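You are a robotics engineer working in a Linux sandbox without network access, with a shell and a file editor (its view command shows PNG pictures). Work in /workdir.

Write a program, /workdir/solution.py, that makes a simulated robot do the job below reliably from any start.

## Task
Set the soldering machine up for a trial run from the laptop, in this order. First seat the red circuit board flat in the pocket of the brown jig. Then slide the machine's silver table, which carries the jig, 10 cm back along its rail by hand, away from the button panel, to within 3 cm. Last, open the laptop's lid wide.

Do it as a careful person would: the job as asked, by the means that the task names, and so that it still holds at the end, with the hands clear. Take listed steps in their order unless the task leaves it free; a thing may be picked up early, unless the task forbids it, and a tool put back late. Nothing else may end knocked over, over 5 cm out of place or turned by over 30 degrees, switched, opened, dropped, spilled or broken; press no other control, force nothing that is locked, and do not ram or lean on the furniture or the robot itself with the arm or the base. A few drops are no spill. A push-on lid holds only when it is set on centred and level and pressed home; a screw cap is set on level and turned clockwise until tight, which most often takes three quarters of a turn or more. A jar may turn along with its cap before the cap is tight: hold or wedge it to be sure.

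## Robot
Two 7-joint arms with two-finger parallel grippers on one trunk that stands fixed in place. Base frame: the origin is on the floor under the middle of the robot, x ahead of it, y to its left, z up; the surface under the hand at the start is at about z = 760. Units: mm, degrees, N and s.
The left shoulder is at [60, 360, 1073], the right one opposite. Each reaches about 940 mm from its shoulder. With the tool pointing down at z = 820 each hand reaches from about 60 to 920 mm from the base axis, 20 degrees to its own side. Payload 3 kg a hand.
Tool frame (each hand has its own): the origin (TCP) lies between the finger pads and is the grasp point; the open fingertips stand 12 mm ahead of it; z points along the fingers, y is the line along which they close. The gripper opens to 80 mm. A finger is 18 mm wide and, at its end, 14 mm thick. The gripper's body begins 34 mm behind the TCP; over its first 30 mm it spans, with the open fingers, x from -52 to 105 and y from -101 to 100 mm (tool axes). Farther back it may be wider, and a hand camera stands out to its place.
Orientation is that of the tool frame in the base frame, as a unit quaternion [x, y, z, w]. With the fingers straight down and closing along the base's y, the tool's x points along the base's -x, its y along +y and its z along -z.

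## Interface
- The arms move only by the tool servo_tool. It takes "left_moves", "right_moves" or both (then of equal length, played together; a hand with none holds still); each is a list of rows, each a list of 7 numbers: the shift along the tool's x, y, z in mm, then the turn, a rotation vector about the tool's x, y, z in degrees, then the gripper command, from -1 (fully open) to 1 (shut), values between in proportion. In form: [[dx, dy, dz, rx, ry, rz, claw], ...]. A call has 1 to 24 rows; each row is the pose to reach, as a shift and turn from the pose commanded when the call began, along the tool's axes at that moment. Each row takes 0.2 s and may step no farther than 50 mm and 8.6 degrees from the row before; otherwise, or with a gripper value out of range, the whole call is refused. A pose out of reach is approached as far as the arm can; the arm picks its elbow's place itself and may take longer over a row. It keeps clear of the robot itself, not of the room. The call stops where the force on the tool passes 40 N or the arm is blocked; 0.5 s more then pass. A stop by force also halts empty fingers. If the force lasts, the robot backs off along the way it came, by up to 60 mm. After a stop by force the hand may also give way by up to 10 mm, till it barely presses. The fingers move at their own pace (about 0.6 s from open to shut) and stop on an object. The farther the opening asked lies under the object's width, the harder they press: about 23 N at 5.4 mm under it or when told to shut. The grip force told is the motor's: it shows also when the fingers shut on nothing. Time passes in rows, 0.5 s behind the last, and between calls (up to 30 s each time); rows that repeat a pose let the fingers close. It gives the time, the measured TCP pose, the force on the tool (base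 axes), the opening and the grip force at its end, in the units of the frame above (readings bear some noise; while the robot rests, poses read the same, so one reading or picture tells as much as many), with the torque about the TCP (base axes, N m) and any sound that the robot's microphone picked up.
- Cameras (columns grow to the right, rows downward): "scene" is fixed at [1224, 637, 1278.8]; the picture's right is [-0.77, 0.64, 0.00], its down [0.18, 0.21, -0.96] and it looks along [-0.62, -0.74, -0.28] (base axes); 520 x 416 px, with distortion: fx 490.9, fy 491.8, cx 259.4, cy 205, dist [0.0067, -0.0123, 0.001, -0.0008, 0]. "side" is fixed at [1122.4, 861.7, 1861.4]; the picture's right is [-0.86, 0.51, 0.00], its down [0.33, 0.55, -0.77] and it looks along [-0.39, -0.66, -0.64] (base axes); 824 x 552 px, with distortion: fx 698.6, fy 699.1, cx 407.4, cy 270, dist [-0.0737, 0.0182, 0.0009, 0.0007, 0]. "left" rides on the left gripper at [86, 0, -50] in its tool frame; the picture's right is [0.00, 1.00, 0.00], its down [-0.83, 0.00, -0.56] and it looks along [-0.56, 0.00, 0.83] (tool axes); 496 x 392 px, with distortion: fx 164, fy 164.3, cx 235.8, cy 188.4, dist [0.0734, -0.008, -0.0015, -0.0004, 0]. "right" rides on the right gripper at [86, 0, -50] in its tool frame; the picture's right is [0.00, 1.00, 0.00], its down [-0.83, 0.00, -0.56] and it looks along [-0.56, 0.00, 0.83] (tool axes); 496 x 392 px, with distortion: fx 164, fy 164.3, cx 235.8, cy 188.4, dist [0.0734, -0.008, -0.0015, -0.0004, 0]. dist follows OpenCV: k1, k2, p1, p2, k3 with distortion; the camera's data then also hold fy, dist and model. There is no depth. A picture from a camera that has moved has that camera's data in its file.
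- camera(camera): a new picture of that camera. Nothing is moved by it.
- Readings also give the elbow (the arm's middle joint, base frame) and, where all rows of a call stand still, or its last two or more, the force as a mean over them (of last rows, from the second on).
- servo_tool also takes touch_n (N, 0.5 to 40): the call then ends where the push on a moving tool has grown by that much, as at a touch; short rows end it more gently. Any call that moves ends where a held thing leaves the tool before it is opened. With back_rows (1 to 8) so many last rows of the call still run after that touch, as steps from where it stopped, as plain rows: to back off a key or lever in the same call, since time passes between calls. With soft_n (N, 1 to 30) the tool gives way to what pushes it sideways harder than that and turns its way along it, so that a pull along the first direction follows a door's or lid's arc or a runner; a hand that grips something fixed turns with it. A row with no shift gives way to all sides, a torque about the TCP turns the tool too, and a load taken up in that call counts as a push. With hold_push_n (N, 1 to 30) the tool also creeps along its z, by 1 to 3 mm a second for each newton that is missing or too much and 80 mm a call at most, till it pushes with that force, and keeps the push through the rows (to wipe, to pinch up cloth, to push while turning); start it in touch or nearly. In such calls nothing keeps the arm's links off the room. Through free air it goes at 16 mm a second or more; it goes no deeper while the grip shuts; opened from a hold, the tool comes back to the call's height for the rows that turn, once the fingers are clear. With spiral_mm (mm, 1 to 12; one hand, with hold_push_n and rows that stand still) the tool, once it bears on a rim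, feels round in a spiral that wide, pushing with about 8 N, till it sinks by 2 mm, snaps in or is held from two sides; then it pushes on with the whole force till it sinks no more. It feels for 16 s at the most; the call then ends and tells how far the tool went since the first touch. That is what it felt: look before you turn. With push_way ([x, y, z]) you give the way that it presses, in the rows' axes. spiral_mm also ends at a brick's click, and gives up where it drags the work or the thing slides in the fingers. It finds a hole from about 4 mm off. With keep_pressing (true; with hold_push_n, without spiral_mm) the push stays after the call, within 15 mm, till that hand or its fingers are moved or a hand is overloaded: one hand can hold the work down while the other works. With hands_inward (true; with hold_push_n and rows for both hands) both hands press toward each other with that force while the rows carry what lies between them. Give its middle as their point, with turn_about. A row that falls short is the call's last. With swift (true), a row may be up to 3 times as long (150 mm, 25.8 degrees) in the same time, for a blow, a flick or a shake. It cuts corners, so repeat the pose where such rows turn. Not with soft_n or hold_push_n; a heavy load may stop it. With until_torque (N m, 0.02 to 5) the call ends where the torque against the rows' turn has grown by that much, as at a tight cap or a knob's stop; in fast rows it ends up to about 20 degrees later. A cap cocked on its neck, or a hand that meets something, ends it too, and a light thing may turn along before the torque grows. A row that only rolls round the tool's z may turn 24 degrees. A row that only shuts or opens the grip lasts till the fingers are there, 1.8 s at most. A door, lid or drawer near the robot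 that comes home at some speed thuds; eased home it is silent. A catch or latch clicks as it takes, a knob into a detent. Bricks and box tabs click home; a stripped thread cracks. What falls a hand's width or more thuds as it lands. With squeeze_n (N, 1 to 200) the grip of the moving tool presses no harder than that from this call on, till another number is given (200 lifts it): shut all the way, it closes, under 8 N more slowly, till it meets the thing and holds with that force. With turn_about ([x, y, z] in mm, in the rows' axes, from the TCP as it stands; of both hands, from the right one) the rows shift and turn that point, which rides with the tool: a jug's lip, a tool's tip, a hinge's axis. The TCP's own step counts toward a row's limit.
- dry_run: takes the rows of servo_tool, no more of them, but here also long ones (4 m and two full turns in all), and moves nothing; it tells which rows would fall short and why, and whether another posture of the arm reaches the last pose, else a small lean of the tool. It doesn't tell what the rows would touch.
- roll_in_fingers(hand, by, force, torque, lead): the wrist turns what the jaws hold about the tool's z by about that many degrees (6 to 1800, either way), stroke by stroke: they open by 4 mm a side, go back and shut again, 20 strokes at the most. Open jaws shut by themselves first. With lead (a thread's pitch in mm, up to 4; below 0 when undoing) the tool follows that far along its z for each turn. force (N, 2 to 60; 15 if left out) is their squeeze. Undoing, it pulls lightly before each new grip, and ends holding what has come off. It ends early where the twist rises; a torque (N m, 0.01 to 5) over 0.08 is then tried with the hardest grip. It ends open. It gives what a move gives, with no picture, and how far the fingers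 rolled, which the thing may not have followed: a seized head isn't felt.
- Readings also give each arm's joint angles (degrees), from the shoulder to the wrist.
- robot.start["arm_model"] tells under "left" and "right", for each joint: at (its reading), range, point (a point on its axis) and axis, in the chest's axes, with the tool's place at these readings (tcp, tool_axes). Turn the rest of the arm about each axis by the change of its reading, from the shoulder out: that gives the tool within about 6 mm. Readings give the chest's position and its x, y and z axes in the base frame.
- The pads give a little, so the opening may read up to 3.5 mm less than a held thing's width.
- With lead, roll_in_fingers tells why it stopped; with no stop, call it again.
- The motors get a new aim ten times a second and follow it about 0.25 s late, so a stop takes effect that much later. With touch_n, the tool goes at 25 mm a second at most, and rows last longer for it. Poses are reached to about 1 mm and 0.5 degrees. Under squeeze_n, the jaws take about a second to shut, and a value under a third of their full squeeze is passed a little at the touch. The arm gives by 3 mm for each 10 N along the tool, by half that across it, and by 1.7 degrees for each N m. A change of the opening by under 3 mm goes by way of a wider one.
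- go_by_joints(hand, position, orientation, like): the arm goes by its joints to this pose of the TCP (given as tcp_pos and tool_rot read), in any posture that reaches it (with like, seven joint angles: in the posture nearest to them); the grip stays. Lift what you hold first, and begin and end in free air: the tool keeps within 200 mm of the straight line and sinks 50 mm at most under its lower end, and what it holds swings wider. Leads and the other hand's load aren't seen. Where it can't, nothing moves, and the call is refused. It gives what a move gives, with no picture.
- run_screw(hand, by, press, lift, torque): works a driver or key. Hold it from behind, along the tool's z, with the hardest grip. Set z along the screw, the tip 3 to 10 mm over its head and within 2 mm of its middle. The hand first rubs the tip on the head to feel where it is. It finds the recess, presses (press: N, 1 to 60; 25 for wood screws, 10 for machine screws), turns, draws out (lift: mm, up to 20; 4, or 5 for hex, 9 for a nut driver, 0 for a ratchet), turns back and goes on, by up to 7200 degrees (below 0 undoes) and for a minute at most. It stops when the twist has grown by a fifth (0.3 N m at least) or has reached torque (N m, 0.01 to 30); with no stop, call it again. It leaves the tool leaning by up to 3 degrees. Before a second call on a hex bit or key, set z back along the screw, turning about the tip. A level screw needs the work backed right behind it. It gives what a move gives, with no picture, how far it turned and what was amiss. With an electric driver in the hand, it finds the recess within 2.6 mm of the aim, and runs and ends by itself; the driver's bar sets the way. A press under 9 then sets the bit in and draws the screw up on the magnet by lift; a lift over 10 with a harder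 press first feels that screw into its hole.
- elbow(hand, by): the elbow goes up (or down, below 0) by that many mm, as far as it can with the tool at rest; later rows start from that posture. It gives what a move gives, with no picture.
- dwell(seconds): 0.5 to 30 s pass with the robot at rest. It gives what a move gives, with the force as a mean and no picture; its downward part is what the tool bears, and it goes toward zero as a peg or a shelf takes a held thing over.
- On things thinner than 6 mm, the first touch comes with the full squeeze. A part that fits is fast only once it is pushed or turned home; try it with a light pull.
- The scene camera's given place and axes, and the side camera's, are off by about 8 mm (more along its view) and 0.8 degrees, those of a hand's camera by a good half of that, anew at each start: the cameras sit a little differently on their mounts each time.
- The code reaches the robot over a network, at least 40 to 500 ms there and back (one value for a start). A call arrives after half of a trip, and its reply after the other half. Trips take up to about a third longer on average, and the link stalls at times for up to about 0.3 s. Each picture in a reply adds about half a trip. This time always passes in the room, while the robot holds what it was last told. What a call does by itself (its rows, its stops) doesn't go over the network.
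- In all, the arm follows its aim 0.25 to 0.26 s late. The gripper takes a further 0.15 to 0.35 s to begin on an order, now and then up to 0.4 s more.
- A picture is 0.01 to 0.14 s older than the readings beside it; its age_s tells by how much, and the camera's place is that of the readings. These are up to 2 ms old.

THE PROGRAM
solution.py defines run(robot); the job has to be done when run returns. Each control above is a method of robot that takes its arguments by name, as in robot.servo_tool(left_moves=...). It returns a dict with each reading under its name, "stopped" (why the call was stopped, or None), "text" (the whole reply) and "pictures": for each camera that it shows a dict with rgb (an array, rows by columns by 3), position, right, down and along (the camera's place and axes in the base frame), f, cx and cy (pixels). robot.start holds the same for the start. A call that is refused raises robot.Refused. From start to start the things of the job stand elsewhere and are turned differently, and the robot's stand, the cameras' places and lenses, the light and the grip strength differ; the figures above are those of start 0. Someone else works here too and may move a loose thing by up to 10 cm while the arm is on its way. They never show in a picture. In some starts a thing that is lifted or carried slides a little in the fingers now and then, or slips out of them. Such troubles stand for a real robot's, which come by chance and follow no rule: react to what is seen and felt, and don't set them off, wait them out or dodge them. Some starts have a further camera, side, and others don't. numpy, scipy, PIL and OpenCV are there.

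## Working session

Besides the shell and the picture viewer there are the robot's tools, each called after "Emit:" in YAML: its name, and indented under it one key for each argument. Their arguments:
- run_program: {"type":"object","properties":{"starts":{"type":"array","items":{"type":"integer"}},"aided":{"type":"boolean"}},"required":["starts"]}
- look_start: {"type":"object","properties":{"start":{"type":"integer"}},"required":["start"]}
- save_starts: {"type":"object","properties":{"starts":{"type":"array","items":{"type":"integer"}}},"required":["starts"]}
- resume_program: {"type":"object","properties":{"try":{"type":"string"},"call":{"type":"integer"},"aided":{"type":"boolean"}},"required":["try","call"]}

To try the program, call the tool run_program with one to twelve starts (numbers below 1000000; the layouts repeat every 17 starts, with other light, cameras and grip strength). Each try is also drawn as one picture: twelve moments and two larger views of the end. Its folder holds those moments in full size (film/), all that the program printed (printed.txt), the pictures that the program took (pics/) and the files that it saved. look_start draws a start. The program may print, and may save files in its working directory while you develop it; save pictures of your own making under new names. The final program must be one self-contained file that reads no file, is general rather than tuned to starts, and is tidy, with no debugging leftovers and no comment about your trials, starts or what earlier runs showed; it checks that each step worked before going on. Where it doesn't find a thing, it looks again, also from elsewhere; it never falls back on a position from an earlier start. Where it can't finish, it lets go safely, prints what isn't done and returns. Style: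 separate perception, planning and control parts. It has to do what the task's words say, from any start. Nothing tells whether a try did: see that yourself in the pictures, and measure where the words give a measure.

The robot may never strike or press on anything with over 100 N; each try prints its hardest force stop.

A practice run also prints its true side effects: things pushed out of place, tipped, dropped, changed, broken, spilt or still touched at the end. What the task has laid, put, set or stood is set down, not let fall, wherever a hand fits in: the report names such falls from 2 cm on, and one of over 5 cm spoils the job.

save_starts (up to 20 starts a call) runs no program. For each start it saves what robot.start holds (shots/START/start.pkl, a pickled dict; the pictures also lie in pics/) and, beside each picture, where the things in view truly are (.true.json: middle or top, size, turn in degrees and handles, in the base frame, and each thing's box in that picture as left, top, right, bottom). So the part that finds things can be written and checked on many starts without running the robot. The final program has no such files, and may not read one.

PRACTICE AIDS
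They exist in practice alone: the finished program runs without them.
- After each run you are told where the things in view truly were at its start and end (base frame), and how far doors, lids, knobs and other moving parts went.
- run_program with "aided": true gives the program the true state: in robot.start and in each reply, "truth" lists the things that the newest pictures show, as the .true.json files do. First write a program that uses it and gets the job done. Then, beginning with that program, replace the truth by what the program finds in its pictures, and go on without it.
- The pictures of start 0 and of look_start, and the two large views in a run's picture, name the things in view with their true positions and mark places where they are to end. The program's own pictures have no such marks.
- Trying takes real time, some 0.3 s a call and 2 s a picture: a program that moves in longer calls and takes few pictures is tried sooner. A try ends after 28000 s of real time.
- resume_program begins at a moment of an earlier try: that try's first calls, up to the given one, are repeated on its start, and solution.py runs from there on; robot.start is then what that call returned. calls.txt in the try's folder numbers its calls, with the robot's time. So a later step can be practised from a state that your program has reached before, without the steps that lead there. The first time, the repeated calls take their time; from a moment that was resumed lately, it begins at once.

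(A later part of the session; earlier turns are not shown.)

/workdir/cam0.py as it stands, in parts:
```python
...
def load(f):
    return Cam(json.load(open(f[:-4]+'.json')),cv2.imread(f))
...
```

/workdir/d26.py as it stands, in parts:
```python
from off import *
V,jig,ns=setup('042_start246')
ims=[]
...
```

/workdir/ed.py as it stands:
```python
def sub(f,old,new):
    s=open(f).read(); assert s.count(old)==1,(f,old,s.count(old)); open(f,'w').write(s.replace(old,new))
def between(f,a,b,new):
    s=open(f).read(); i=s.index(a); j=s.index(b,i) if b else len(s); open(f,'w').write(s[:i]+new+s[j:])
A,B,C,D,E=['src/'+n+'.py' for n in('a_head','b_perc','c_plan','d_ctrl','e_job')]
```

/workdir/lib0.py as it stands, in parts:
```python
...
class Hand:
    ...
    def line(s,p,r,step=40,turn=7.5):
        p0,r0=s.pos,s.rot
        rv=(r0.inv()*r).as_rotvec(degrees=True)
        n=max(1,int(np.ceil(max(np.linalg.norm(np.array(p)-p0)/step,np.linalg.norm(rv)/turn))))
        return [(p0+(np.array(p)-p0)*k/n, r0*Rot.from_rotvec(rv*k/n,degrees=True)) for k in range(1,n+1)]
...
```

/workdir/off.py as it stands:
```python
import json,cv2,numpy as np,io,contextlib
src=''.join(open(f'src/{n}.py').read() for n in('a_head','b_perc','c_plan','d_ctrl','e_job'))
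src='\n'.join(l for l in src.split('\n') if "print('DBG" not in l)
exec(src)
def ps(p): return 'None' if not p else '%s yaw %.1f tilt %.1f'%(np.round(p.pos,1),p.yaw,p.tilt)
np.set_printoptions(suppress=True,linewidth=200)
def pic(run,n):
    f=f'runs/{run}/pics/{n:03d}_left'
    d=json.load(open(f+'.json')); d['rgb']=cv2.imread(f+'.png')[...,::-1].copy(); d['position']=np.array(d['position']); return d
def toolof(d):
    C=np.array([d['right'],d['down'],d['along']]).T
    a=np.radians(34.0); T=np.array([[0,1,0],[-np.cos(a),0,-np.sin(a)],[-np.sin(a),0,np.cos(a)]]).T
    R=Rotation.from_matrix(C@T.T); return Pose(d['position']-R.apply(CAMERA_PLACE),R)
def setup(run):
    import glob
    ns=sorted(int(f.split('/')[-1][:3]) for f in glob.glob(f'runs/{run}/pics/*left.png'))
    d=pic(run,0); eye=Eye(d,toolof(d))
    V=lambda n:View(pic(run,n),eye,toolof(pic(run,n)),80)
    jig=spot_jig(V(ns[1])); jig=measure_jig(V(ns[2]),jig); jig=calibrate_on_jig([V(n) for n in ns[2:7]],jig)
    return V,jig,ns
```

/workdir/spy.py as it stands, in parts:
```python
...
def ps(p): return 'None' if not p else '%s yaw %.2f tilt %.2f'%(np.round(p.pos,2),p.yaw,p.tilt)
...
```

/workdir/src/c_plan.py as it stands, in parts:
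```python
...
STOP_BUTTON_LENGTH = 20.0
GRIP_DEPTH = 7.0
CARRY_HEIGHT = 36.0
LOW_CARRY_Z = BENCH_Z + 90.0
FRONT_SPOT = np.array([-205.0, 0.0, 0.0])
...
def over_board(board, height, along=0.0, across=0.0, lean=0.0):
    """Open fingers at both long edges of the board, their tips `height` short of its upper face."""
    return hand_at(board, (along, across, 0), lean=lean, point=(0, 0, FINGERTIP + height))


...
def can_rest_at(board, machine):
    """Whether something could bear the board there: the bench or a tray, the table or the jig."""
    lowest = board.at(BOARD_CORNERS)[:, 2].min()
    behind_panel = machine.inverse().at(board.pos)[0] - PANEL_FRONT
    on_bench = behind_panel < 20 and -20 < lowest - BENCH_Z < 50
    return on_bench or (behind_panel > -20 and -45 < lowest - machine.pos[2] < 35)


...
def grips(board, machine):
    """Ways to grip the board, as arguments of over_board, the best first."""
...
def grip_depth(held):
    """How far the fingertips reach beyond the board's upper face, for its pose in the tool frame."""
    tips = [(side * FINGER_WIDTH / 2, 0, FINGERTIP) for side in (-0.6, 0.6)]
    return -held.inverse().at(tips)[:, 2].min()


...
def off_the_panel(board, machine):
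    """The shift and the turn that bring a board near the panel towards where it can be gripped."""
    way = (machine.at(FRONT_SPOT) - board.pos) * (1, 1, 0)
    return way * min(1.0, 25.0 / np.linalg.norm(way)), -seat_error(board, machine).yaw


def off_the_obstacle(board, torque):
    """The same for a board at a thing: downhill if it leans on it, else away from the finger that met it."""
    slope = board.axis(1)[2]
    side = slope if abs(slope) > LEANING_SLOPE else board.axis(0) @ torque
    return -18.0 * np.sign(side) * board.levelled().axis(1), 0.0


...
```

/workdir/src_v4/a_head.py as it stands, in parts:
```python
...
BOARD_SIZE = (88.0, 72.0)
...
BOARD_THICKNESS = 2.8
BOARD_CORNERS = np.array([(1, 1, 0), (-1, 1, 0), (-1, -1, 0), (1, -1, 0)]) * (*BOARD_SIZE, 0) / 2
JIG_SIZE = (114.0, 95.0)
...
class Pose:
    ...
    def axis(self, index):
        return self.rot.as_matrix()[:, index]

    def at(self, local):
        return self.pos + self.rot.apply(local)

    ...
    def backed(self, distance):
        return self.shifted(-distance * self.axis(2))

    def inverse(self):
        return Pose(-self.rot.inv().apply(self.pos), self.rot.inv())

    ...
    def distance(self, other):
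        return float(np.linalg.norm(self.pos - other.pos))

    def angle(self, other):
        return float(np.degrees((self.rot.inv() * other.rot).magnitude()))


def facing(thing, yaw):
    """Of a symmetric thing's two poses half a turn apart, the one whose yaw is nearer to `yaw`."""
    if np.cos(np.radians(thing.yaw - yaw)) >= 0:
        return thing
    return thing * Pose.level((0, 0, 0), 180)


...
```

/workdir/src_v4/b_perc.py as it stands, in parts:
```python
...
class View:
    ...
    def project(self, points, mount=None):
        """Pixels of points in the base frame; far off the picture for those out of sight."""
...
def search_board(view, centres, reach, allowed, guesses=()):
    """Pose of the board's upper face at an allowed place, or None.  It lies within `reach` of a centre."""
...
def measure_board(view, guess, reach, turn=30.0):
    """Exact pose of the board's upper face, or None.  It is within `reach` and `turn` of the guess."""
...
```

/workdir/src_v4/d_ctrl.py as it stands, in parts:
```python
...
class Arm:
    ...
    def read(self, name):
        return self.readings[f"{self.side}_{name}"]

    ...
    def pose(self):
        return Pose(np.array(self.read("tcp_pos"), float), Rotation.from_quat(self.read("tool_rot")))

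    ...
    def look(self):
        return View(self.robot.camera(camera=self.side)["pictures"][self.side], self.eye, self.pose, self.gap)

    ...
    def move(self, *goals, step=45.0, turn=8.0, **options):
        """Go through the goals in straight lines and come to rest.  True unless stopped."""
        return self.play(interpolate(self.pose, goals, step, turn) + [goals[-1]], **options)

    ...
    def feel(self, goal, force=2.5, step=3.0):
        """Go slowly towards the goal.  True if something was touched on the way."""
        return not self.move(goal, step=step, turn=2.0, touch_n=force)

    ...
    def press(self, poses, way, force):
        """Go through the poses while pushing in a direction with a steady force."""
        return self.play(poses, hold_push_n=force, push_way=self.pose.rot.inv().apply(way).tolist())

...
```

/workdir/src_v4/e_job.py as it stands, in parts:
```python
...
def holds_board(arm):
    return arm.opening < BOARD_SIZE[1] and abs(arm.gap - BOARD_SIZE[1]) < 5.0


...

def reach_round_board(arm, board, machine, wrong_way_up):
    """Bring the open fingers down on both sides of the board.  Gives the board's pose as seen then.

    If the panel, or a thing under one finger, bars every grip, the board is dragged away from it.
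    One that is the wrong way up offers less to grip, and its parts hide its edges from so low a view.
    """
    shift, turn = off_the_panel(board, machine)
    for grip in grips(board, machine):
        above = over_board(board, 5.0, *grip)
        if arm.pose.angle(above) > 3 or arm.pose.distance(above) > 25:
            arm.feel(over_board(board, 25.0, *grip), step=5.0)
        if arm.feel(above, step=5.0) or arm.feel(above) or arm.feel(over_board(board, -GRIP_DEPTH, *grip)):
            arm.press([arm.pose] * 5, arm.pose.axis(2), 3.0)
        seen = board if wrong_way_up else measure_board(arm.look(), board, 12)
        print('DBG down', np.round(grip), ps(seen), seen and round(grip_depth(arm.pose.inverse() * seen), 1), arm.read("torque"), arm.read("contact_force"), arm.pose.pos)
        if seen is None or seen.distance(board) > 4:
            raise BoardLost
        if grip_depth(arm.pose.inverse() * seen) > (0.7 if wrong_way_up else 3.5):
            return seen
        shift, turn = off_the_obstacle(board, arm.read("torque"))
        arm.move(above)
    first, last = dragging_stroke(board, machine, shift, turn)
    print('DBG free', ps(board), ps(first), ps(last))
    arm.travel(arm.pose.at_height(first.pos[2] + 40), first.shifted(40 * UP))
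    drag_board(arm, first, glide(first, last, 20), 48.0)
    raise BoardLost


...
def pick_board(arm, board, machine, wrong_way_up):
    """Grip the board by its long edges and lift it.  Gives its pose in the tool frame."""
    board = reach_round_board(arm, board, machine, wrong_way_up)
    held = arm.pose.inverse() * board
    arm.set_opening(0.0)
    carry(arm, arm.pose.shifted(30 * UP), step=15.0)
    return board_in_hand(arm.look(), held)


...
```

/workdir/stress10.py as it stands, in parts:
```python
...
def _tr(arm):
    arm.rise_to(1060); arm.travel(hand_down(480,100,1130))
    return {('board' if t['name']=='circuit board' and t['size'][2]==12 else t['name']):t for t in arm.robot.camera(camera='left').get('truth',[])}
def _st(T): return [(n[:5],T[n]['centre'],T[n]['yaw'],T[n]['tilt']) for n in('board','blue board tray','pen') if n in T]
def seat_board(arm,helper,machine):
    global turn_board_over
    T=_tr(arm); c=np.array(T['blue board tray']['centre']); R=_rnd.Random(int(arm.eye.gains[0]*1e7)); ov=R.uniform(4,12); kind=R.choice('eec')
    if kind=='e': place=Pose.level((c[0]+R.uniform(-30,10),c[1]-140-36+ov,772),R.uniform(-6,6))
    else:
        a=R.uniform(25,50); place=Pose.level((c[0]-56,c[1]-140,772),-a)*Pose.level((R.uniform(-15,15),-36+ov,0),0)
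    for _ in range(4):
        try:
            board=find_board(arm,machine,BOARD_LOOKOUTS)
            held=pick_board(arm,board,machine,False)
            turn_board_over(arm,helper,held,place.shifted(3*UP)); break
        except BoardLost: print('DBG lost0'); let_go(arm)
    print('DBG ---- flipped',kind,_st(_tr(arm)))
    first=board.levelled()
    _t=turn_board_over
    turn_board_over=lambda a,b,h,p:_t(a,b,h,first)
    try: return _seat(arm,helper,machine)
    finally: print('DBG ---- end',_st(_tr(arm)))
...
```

```bash
cd /workdir; cat > s10.sh <<'E'
for d in runs/$1_*; do echo $d; awk '/flipped/{n++} n>=1' $d/log.txt | grep "flipped\|free\|--- end\|done\|down\|hand " | cut -c1-175 | awk '/down/{n++; last=$0; next} {if(n) print "  downs",n,substr(last,9,120); n=0; print}'; done
E
sh s10.sh 045
```

```text
runs/045_start100
DBG ---- flipped e [('board', [435.0, 242.0, 769.0], -91.0, 0), ('blue ', [435.0, 150.0, 766.0], -90.0, 0)]
  downs 19  [-32.   0.   0.] [419.49 -13.2  770.59] yaw 5.39 tilt 11.51 -1.1 [-0.15, 0.05, -0.09] [-1.5, -1.1, 2.0] [387.1 -18.8 78
DBG free [419.49 -13.2  770.59] yaw 5.39 tilt 11.51 [419.49 -13.2  782.59] yaw 179.97 tilt 0.00 [421.18 -31.12 782.59] yaw 179.97 tilt 0.00
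  downs 7  [-32.   0.   0.] [420.39 -28.   764.77] yaw 2.15 tilt 1.67 -8.3 [0.15, 0.03, 0.04] [-0.8, 0.4, 3.1] [451.  -27.6 785.2]
DBG free [420.39 -28.   764.77] yaw 2.15 tilt 1.67 [420.39 -28.   776.77] yaw 179.97 tilt 0.00 [421.06 -45.99 776.77] yaw 179.97 tilt 0.00
  downs 7  [-32.   0.   0.] [418.99 -33.9  764.69] yaw -2.51 tilt 1.81 -8.7 [0.16, 0.01, 0.06] [-0.8, 0.6, 3.2] [443.7 -33.9 785.4
DBG free [418.99 -33.9  764.69] yaw -2.51 tilt 1.81 [418.99 -33.9  776.69] yaw 179.97 tilt 0.00 [418.2  -51.88 776.69] yaw 179.97 tilt 0.00
  downs 7  [-32.   0.   0.] [417.16 -38.34 764.68] yaw -6.25 tilt 2.00 -8.3 [0.1, 0.02, 0.02] [0.6, 1.0, 2.6] [446.6 -42.3 785.2]
DBG free [417.16 -38.34 764.68] yaw -6.25 tilt 2.00 [417.16 -38.34 776.68] yaw 179.97 tilt 0.00 [415.2  -56.23 776.68] yaw 179.97 tilt 0.00
  downs 7  [-32.   0.   0.] [418.26 -44.03 764.51] yaw -4.29 tilt 1.96 -8.4 [0.14, 0.04, 0.0] [-0.4, -0.3, 3.8] [406.6 -42.5 784.9
DBG free [418.26 -44.03 764.51] yaw -4.29 tilt 1.96 [418.26 -44.03 776.51] yaw 179.97 tilt 0.00 [416.91 -61.98 776.51] yaw 179.97 tilt 0.00
  downs 7  [-32.   0.   0.] [418.7  -46.19 764.57] yaw -4.19 tilt 1.90 -8.5 [0.13, 0.01, 0.01] [-0.5, -0.5, 3.3] [405.1 -44.  785.
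DBG free [418.7  -46.19 764.57] yaw -4.19 tilt 1.90 [418.7  -46.19 776.57] yaw 179.97 tilt 0.00 [417.38 -64.15 776.57] yaw 179.97 tilt 0.00
  downs 11  [32.  0.  0.] [480.71 112.1  771.68] yaw -104.46 tilt 0.24 -0.0 [0.02, 0.1, 0.0] [-0.4, 0.1, 3.2] [473.   82.2 783.8]
DBG free [480.73 113.16 772.84] yaw -104.59 tilt 0.38 [480.73 113.16 784.84] yaw 179.97 tilt 0.00 [498.15 108.62 784.84] yaw 179.97 tilt 0.00
  downs 3  [0. 2. 0.] [491.33 108.92 771.74] yaw -103.59 tilt 0.36 6.7 [0.0, -0.03, 0.0] [0.3, 0.0, -0.4] [493.8 108.6 777. ]
DBG ---- end [('board', [408.0, 233.0, 769.0], -104.0, 0), ('blue ', [388.0, 143.0, 766.0], -103.0, 0)]
Not done: slide the table back, open the laptop, draw the hands clear (stress end).
runs/045_start102
DBG ---- flipped e [('board', [535.0, 214.0, 769.0], -91.0, 0), ('blue ', [535.0, 122.0, 766.0], -90.0, 0)]
  downs 22  [-32.   0.   0.] [520.89 -34.52 770.91] yaw 3.27 tilt 12.22 -1.3 [-0.14, 0.04, -0.07] [-0.1, 0.5, 3.7] [488.1 -38.4 783
DBG free [520.89 -34.52 770.91] yaw 3.27 tilt 12.22 [520.89 -34.52 782.91] yaw -179.83 tilt 0.00 [521.92 -52.49 782.91] yaw -179.83 tilt 0.00
  downs 12  [0. 2. 0.] [521.21 -45.92 770.73] yaw 3.43 tilt 10.57 1.3 [-0.12, 0.03, -0.06] [-1.1, 1.2, 3.1] [521.2 -45.5 781.7]
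DBG ---- end [('board', [535.0, 214.0, 769.0], -91.0, 0), ('blue ', [535.0, 122.0, 766.0], -90.0, 0)]
Not done: seat the board, slide the table back, open the laptop, draw the hands clear (the board would not go into the pocket).
runs/045_start105
DBG ---- flipped e [('board', [506.0, 86.0, 772.0], 91.0, 168), ('blue ', [535.0, 249.0, 766.0], -90.0, 0)]
  downs 7  [-32.   0.   0.] [505.06  86.54 770.77] yaw 0.79 tilt 11.57 -0.5 [-0.16, 0.04, -0.01] [-0.2, 1.1, 2.7] [473.   83.9 783
DBG free [505.06  86.54 770.77] yaw 0.79 tilt 11.57 [505.06  86.54 782.77] yaw -179.77 tilt 0.00 [505.31  68.54 782.77] yaw -179.77 tilt 0.00
  downs 7  [-32.   0.   0.] [505.07  79.91 770.45] yaw 0.19 tilt 11.30 -0.3 [-0.24, 0.09, -0.02] [-0.8, -0.9, 5.0] [472.7  77.3 78
DBG free [505.07  79.91 770.45] yaw 0.19 tilt 11.30 [505.07  79.91 782.45] yaw -179.77 tilt 0.00 [505.13  61.91 782.45] yaw -179.77 tilt 0.00
  downs 7  [-32.   0.   0.] [506.91  71.3  770.24] yaw 0.92 tilt 11.19 -0.1 [-0.22, 0.0, -0.04] [-0.7, -1.5, 3.0] [475.2  68.7 782
DBG free [506.91  71.3  770.24] yaw 0.92 tilt 11.19 [506.91  71.3  782.24] yaw -179.77 tilt 0.00 [507.2   53.31 782.24] yaw -179.77 tilt 0.00
  downs 7  [-32.   0.   0.] [507.95  63.85 770.46] yaw 1.54 tilt 11.28 -0.1 [-0.13, 0.05, 0.0] [-0.6, 1.7, 3.6] [476.   60.7 782.3
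DBG free [507.95  63.85 770.46] yaw 1.54 tilt 11.28 [507.95  63.85 782.46] yaw -179.77 tilt 0.00 [508.43  45.86 782.46] yaw -179.77 tilt 0.00
  downs 7  [-32.   0.   0.] [508.69  58.21 770.28] yaw 1.79 tilt 11.25 -0.5 [-0.17, 0.07, -0.07] [-0.4, -2.2, 2.9] [477.1  54.1 78
DBG free [508.69  58.21 770.28] yaw 1.79 tilt 11.25 [508.69  58.21 782.28] yaw -179.77 tilt 0.00 [509.25  40.22 782.28] yaw -179.77 tilt 0.00
  downs 7  [-32.   0.   0.] [510.18  51.77 770.73] yaw 2.34 tilt 11.50 -0.2 [-0.17, 0.01, -0.03] [-0.9, -2.6, 1.8] [477.9  48.3 78
DBG free [510.18  51.77 770.73] yaw 2.34 tilt 11.50 [510.18  51.77 782.73] yaw -179.77 tilt 0.00 [510.92  33.78 782.73] yaw -179.77 tilt 0.00
  downs 7  [-32.   0.   0.] [510.56  46.45 770.35] yaw 2.59 tilt 11.42 -0.8 [-0.17, 0.05, -0.01] [-1.0, -1.5, 2.5] [479.   42.4 78
DBG free [510.56  46.45 770.35] yaw 2.59 tilt 11.42 [510.56  46.45 782.35] yaw -179.77 tilt 0.00 [511.38  28.47 782.35] yaw -179.77 tilt 0.00
  downs 7  [-32.   0.   0.] [512.4   40.04 770.26] yaw 3.00 tilt 11.19 -0.5 [-0.09, 0.06, -0.04] [-0.8, 0.9, 3.1] [480.2  35.6 782
DBG free [512.4   40.04 770.26] yaw 3.00 tilt 11.19 [512.4   40.04 782.26] yaw -179.77 tilt 0.00 [513.35  22.07 782.26] yaw -179.77 tilt 0.00
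  downs 7  [-32.   0.   0.] [514.92  33.32 770.62] yaw 3.39 tilt 11.33 -0.4 [-0.1, 0.03, -0.09] [-1.0, 1.4, 4.3] [483.2  28.7 782.
DBG free [514.92  33.32 770.62] yaw 3.39 tilt 11.33 [514.92  33.32 782.62] yaw -179.77 tilt 0.00 [515.99  15.36 782.62] yaw -179.77 tilt 0.00
  downs 7  [-32.   0.   0.] [518.23  26.98 770.26] yaw 3.79 tilt 11.35 -0.5 [-0.14, 0.03, -0.06] [-1.3, 2.2, 2.6] [487.   22.1 782
DBG free [518.23  26.98 770.26] yaw 3.79 tilt 11.35 [518.23  26.98 782.26] yaw -179.77 tilt 0.00 [519.42   9.02 782.26] yaw -179.77 tilt 0.00
  downs 7  [-32.   0.   0.] [519.65  16.82 770.35] yaw 4.29 tilt 11.27 -0.7 [-0.18, 0.0, -0.07] [-1.4, 1.5, 3.7] [488.4  11.5 782.
DBG free [519.65  16.82 770.35] yaw 4.29 tilt 11.27 [519.65  16.82 782.35] yaw -179.77 tilt 0.00 [521.    -1.13 782.35] yaw -179.77 tilt 0.00
  downs 7  [-32.   0.   0.] [521.56   9.93 770.43] yaw 4.40 tilt 11.18 -0.8 [-0.07, 0.0, 0.01] [0.1, -0.1, 2.5] [490.2   4.6 782.8
DBG free [521.56   9.93 770.43] yaw 4.40 tilt 11.18 [521.56   9.93 782.43] yaw -179.77 tilt 0.00 [522.95  -8.02 782.43] yaw -179.77 tilt 0.00
  downs 7  [-32.   0.   0.] [522.3    1.18 770.99] yaw 5.06 tilt 12.51 -2.2 [-0.12, -0.02, -0.04] [-0.5, 1.2, 2.5] [490.7  -4.4 78
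DBG free [522.3    1.18 770.99] yaw 5.06 tilt 12.51 [522.3    1.18 782.99] yaw -179.77 tilt 0.00 [523.89 -16.75 782.99] yaw -179.77 tilt 0.00
  downs 1  [0. 0. 0.] [523.33 -11.42 764.89] yaw 4.79 tilt 1.33 1.4 [-0.11, -0.02, -0.02] [-0.5, 1.9, 3.3] [523.6 -11.  775.5]
DBG ---- end [('board', [637.0, 87.0, 771.0], -63.0, 1), ('blue ', [626.0, 41.0, 769.0], -95.0, 1)]
Not done: seat the board, slide the table back, open the laptop, draw the hands clear (the board would not go into the pocket).
runs/045_start108
DBG ---- flipped e [('board', [535.0, 243.0, 769.0], -91.0, 0), ('blue ', [535.0, 151.0, 766.0], -90.0, 0)]
  downs 3  [0. 0. 0.] [462.6  -52.34 763.65] yaw 3.02 tilt 1.65 2.1 [-0.14, -0.01, -0.04] [0.0, 1.4, 2.6] [463.2 -51.7 773.6]
DBG hand 1.5187884947978048 70.8 70.5 None
  downs 4  [0. 0. 0.] [562.9  211.3  783.94] yaw -4.47 tilt 1.84 6.7 [-0.01, -0.04, -0.01] [0.6, -0.6, -0.2] [561.9 211.1 789.2]
DBG ---- end [('board', [535.0, 243.0, 769.0], -91.0, 0), ('blue ', [535.0, 151.0, 766.0], -90.0, 0)]
Not done: slide the table back, open the laptop, draw the hands clear (stress end).
runs/045_start110
DBG ---- flipped c [('board', [480.0, 193.0, 769.0], -91.0, 0), ('blue ', [481.0, 102.0, 766.0], -90.0, 0)]
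  downs 10  [32.  0.  0.] [399.61 -46.8  770.56] yaw -49.67 tilt 10.62 0.1 [-0.19, 0.12, 0.0] [-1.4, -2.1, 3.1] [418.2 -73.1 782.1]
DBG free [399.61 -46.8  770.56] yaw -49.67 tilt 10.62 [399.61 -46.8  782.56] yaw -179.60 tilt 0.00 [385.89 -58.45 782.56] yaw -179.60 tilt 0.00
  downs 7  [32.  0.  0.] [391.94 -54.2  764.94] yaw -52.08 tilt 1.44 -5.4 [0.07, -0.1, 0.04] [-0.5, -0.2, 3.9] [371.9 -29.1 782.5]
DBG free [391.94 -54.2  764.94] yaw -52.08 tilt 1.44 [391.94 -54.2  776.94] yaw -179.60 tilt 0.00 [377.75 -65.27 776.94] yaw -179.60 tilt 0.00
  downs 1  [0. 0. 0.] [388.29 -57.8  764.63] yaw -52.74 tilt 1.48 3.3 [-0.1, 0.14, -0.02] [-0.3, 1.0, 2.9] [388.6 -59.1 773.3]
DBG hand 0.45521274203896955 70.8 71.0 None
  downs 1  [0. 0. 0.] [276.19 -19.68 772.21] yaw -110.16 tilt 0.17 7.4 [-0.02, -0.03, 0.0] [-0.3, 0.7, 0.6] [276.5 -20.2 776.9]
DBG ---- end [('board', [493.0, 162.0, 769.0], -86.0, 0), ('blue ', [501.0, 72.0, 766.0], -85.0, 0)]
Not done: slide the table back, open the laptop, draw the hands clear (stress end).
runs/045_start111
DBG ---- flipped e [('board', [429.0, 292.0, 769.0], -91.0, 0), ('blue ', [429.0, 200.0, 766.0], -90.0, 0)]
  downs 7  [-32.   0.   0.] [411.4   30.26 769.02] yaw 0.64 tilt 10.31 -1.2 [-0.11, 0.03, 0.01] [0.6, 0.4, 2.2] [380.   27.4 781.8
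DBG free [411.4   30.26 769.02] yaw 0.64 tilt 10.31 [411.4   30.26 781.02] yaw 179.82 tilt 0.00 [411.6   12.26 781.02] yaw 179.82 tilt 0.00
  downs 5  [-20.   0.   0.] [412.32  21.9  764.09] yaw 0.30 tilt 2.07 2.2 [-0.06, -0.02, 0.03] [0.4, 0.3, 3.0] [392.5  20.7 773.9]
DBG hand 13.408248356038014 80.2 75.0 stopped in row 6 (right hand): the force on the tool changed by as much as was asked; the commanded pose now lies on the row's line, as f
  downs 6  [0. 0. 0.] [368.43 -54.45 763.55] yaw -0.01 tilt 1.84 1.9 [0.15, 0.06, -0.03] [-1.0, -0.2, 2.8] [368.4 -54.1 773.7]
DBG hand 1.1250814838350736 70.8 71.1 None
  downs 1  [0. 0. 0.] [319.27 -12.9  771.28] yaw 18.33 tilt 0.34 6.8 [0.0, 0.0, -0.04] [0.2, -0.1, -0.2] [319.4 -12.6 776.5]
DBG ---- end [('board', [608.0, 146.0, 775.0], -59.0, 5), ('blue ', [600.0, 57.0, 768.0], -103.0, 2)]
Not done: slide the table back, open the laptop, draw the hands clear (stress end).
```

```bash
cd /workdir; cat > d28.py <<'E'
from off import *
V,jig,ns=setup('042_start246')
ims=[]
for n,z in ((88,0),(88,9),(85,9)):
    v=V(n); b=search_board(v,[np.array([*v.tool.pos[:2],772])],145,lambda p:can_rest_at(p,jig)); b=facing(b,-30)
    s=np.arange(-55,55,0.25); G=np.stack([*np.meshgrid(s,s,indexing='ij'),np.full((len(s),len(s)),z)],-1)
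    P=v.project(b.at(G.reshape(-1,3))).reshape(len(s),len(s),2).astype(np.float32)
    im=cv2.remap(pic('042_start246',n)['rgb'][...,::-1].copy(),P[...,0],P[...,1],cv2.INTER_CUBIC)
    for t in range(-40,41,10):
        k=int((t+55)*4); cv2.putText(im,str(t),(k-10,12),0,0.4,(0,255,255)); cv2.line(im,(k,14),(k,30),(0,255,255)); cv2.putText(im,str(t),(0,k),0,0.4,(0,255,255))
    ims.append(im)
cv2.imwrite('v/a.png',np.hstack(ims))
E
python3 d28.py; python3 - <<'E'
import pickle,numpy as np
for s in (102,105,111,100):
    log=pickle.load(open(f'/workdir/runs/045_start{s}/log.pkl','rb'))
    print(s,[(k,o['left_finger_gap']) for k,(n,kw,o) in enumerate(log) if 'left_moves' in kw and len(kw['left_moves'])==1 and kw['left_moves'][0][6]==1.0][:22])
    print('   ',[(k,[round(x) for x in o['left_tcp_pos']],o['left_finger_gap'],o['stopped'][:50]) for k,(n,kw,o) in enumerate(log) if 'passed its limit' in (o.get('stopped') or '')][:5])
E
```

```text
102 [(28, 70.7), (59, 60.2), (75, 60.0), (91, 60.1), (117, 60.1), (133, 59.7), (154, 59.9), (175, 60.1), (191, 60.2), (217, 60.0), (314, 59.8), (331, 60.0), (352, 60.2), (378, 60.2)]
    []
105 [(28, 70.8), (774, 69.4)]
    []
111 [(32, 70.8), (51, 71.1), (66, 71.0), (163, 75.1), (203, 69.5), (225, 71.1), (265, 70.8), (269, 70.8)]
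    []
100 [(28, 70.9), (85, 60.1), (130, 60.1), (402, 71.0), (418, 70.9), (439, 70.6), (457, 70.9), (550, 70.7)]
    [(266, [418, -40, 785], 48.0, 'stopped in row 12 (left hand): the force on the to'), (324, [426, -44, 785], 80.1, 'stopped in row 2 (left hand): the force on the too'), (337, [407, -43, 785], 80.0, 'stopped in row 2 (left hand): the force on the too'), (364, [424, -47, 785], 80.1, 'stopped in row 2 (left hand): the force on the too'), (377, [406, -44, 785], 80.0, 'stopped in row 2 (left hand): the force on the too')]
```

View /workdir/v/a.png

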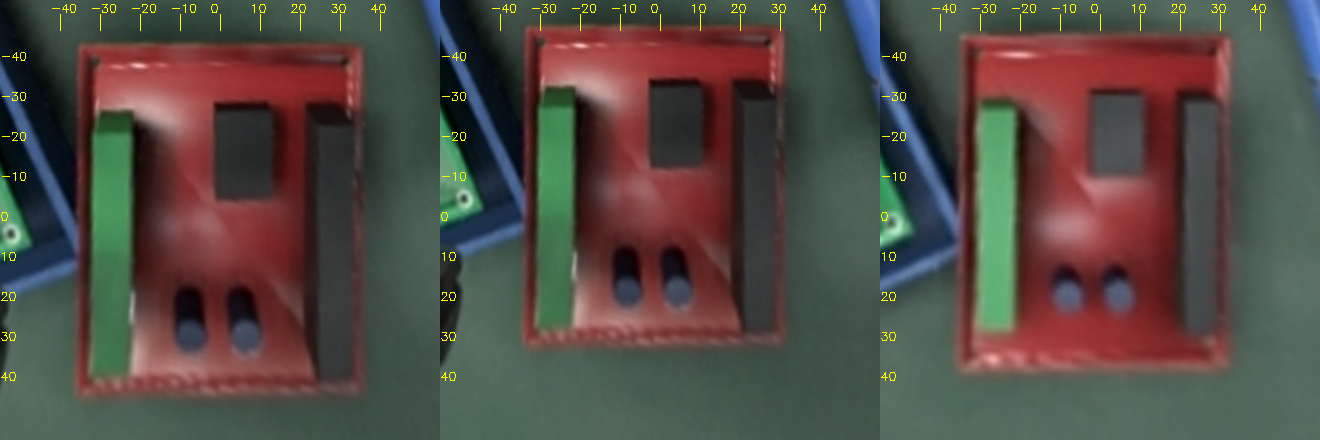

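```bash
cd /workdir; python3 - <<'E'
import pickle,glob,collections
C=collections.Counter(); odd=[]
for f in sorted(glob.glob('runs/0[2-4]*/log.pkl')):
    try: log=pickle.load(open(f,'rb'))
    except Exception: continue
    for k,(n,kw,o) in enumerate(log):
        m=kw.get('left_moves')
        if m and m[-1][6]==1.0 and o['left_finger_gap']>30:
            g=o['left_finger_gap']; C[round(g)]+=1
            if g>72.4: odd.append((f[5:17],k,g))
print(sorted(C.items())); seen=set(); print([o for o in odd if not (o[0] in seen or seen.add(o[0]))])
E
python3 - <<'E'
import sys; sys.path.insert(0,'/workdir')
import os; os.chdir('/workdir')
from ed import *
sub(A,'BOARD_CORNERS = np','PARTS_WIDTH = 61.0\nPARTS_HEIGHT = 9.0\nBOARD_CORNERS = np')
sub(E,'return arm.opening < BOARD_SIZE[1] and abs(arm.gap - BOARD_SIZE[1]) < 5.0','return arm.opening == 0.0 and PARTS_WIDTH - 4.0 < arm.gap < BOARD_SIZE[1] + 2.0')
between(E,'def reach_round_board','    first, last = dragging_stroke','''def reach_round_board(arm, board, machine, wrong_way_up):
    """Bring the open fingers down on both sides of the board.  Gives the board's pose as seen then.

    If the panel, or a thing under one finger, bars every grip, the board is dragged away from it.
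    One that is the wrong way up is taken by its parts, which hide its edges from so low a view.
    """
    width, top = (PARTS_WIDTH, PARTS_HEIGHT) if wrong_way_up else (BOARD_SIZE[1], 0.0)
    arm.opening = width + 2 * FINGER_PLAY
    shift, turn = off_the_panel(board, machine)
    for grip in grips(board, machine):
        high, above, down = (over_board(board, top + height, *grip) for height in (25.0, 5.0, -GRIP_DEPTH))
        if arm.pose.angle(above) > 3 or arm.pose.distance(above) > 25:
            arm.feel(high, step=5.0)
        if arm.feel(above, step=5.0) or arm.feel(above) or arm.feel(down):
            arm.press([arm.pose] * 5, arm.pose.axis(2), 3.0)
        seen = board if wrong_way_up else measure_board(arm.look(), board, 12)
        print('DBG down', np.round(grip), ps(seen), seen and round(top + grip_depth(arm.pose.inverse() * seen), 1), arm.read("torque"), arm.read("contact_force"), arm.pose.pos)
        if seen is None or seen.distance(board) > 4:
            raise BoardLost
        if top + grip_depth(arm.pose.inverse() * seen) > GRIP_DEPTH / 2:
            return seen
        shift, turn = off_the_obstacle(board, arm.read("torque"))
        arm.move(arm.pose.backed(8))
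''')
sub(C,'GRIP_DEPTH = 7.0\n','GRIP_DEPTH = 7.0\nFINGER_PLAY = 4.0\n')
sub(E,'"""Grip the board by its long edges and lift it.','"""Grip the board across its width and lift it.')
s=open('stress10.py').read()
s=s.replace("t['name']=='circuit board' and t['size'][2]==12","t['name']=='circuit board' and abs(t['centre'][2]-769)>1").replace("kind=R.choice('eec')","kind=R.choice('eecf'); ov=-R.uniform(19,22) if kind=='f' else ov").replace("if kind=='e'","if kind in 'ef'")
open('stress10.py','w').write(s)
E
sh mk.sh stress10.py; python3 -c "import solution" && echo compiled; grep -n "opening" src/e_job.py
```

```text
[(60, 19), (61, 4), (66, 1), (69, 3), (70, 20), (71, 675), (72, 8), (75, 10)]
[('026_start166', 60, 74.9), ('045_start111', 163, 75.1)]
compiled
15:    return arm.opening == 0.0 and PARTS_WIDTH - 4.0 < arm.gap < BOARD_SIZE[1] + 2.0
22:    arm.set_opening(FULL_GAP)
28:        arm.set_opening(FULL_GAP)
91:def drag_board(arm, contact, path, opening):
93:    arm.set_opening(opening)
99:    arm.set_opening(FULL_GAP)
109:    arm.opening = width + 2 * FINGER_PLAY
144:    arm.set_opening(0.0)
156:            other.set_opening(0.0)
211:    arm.set_opening(BOARD_SIZE[1] + 3.5)
213:    arm.set_opening(FULL_GAP)
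270:    arm.opening = 0.0
296:    arm.opening = FULL_GAP
```

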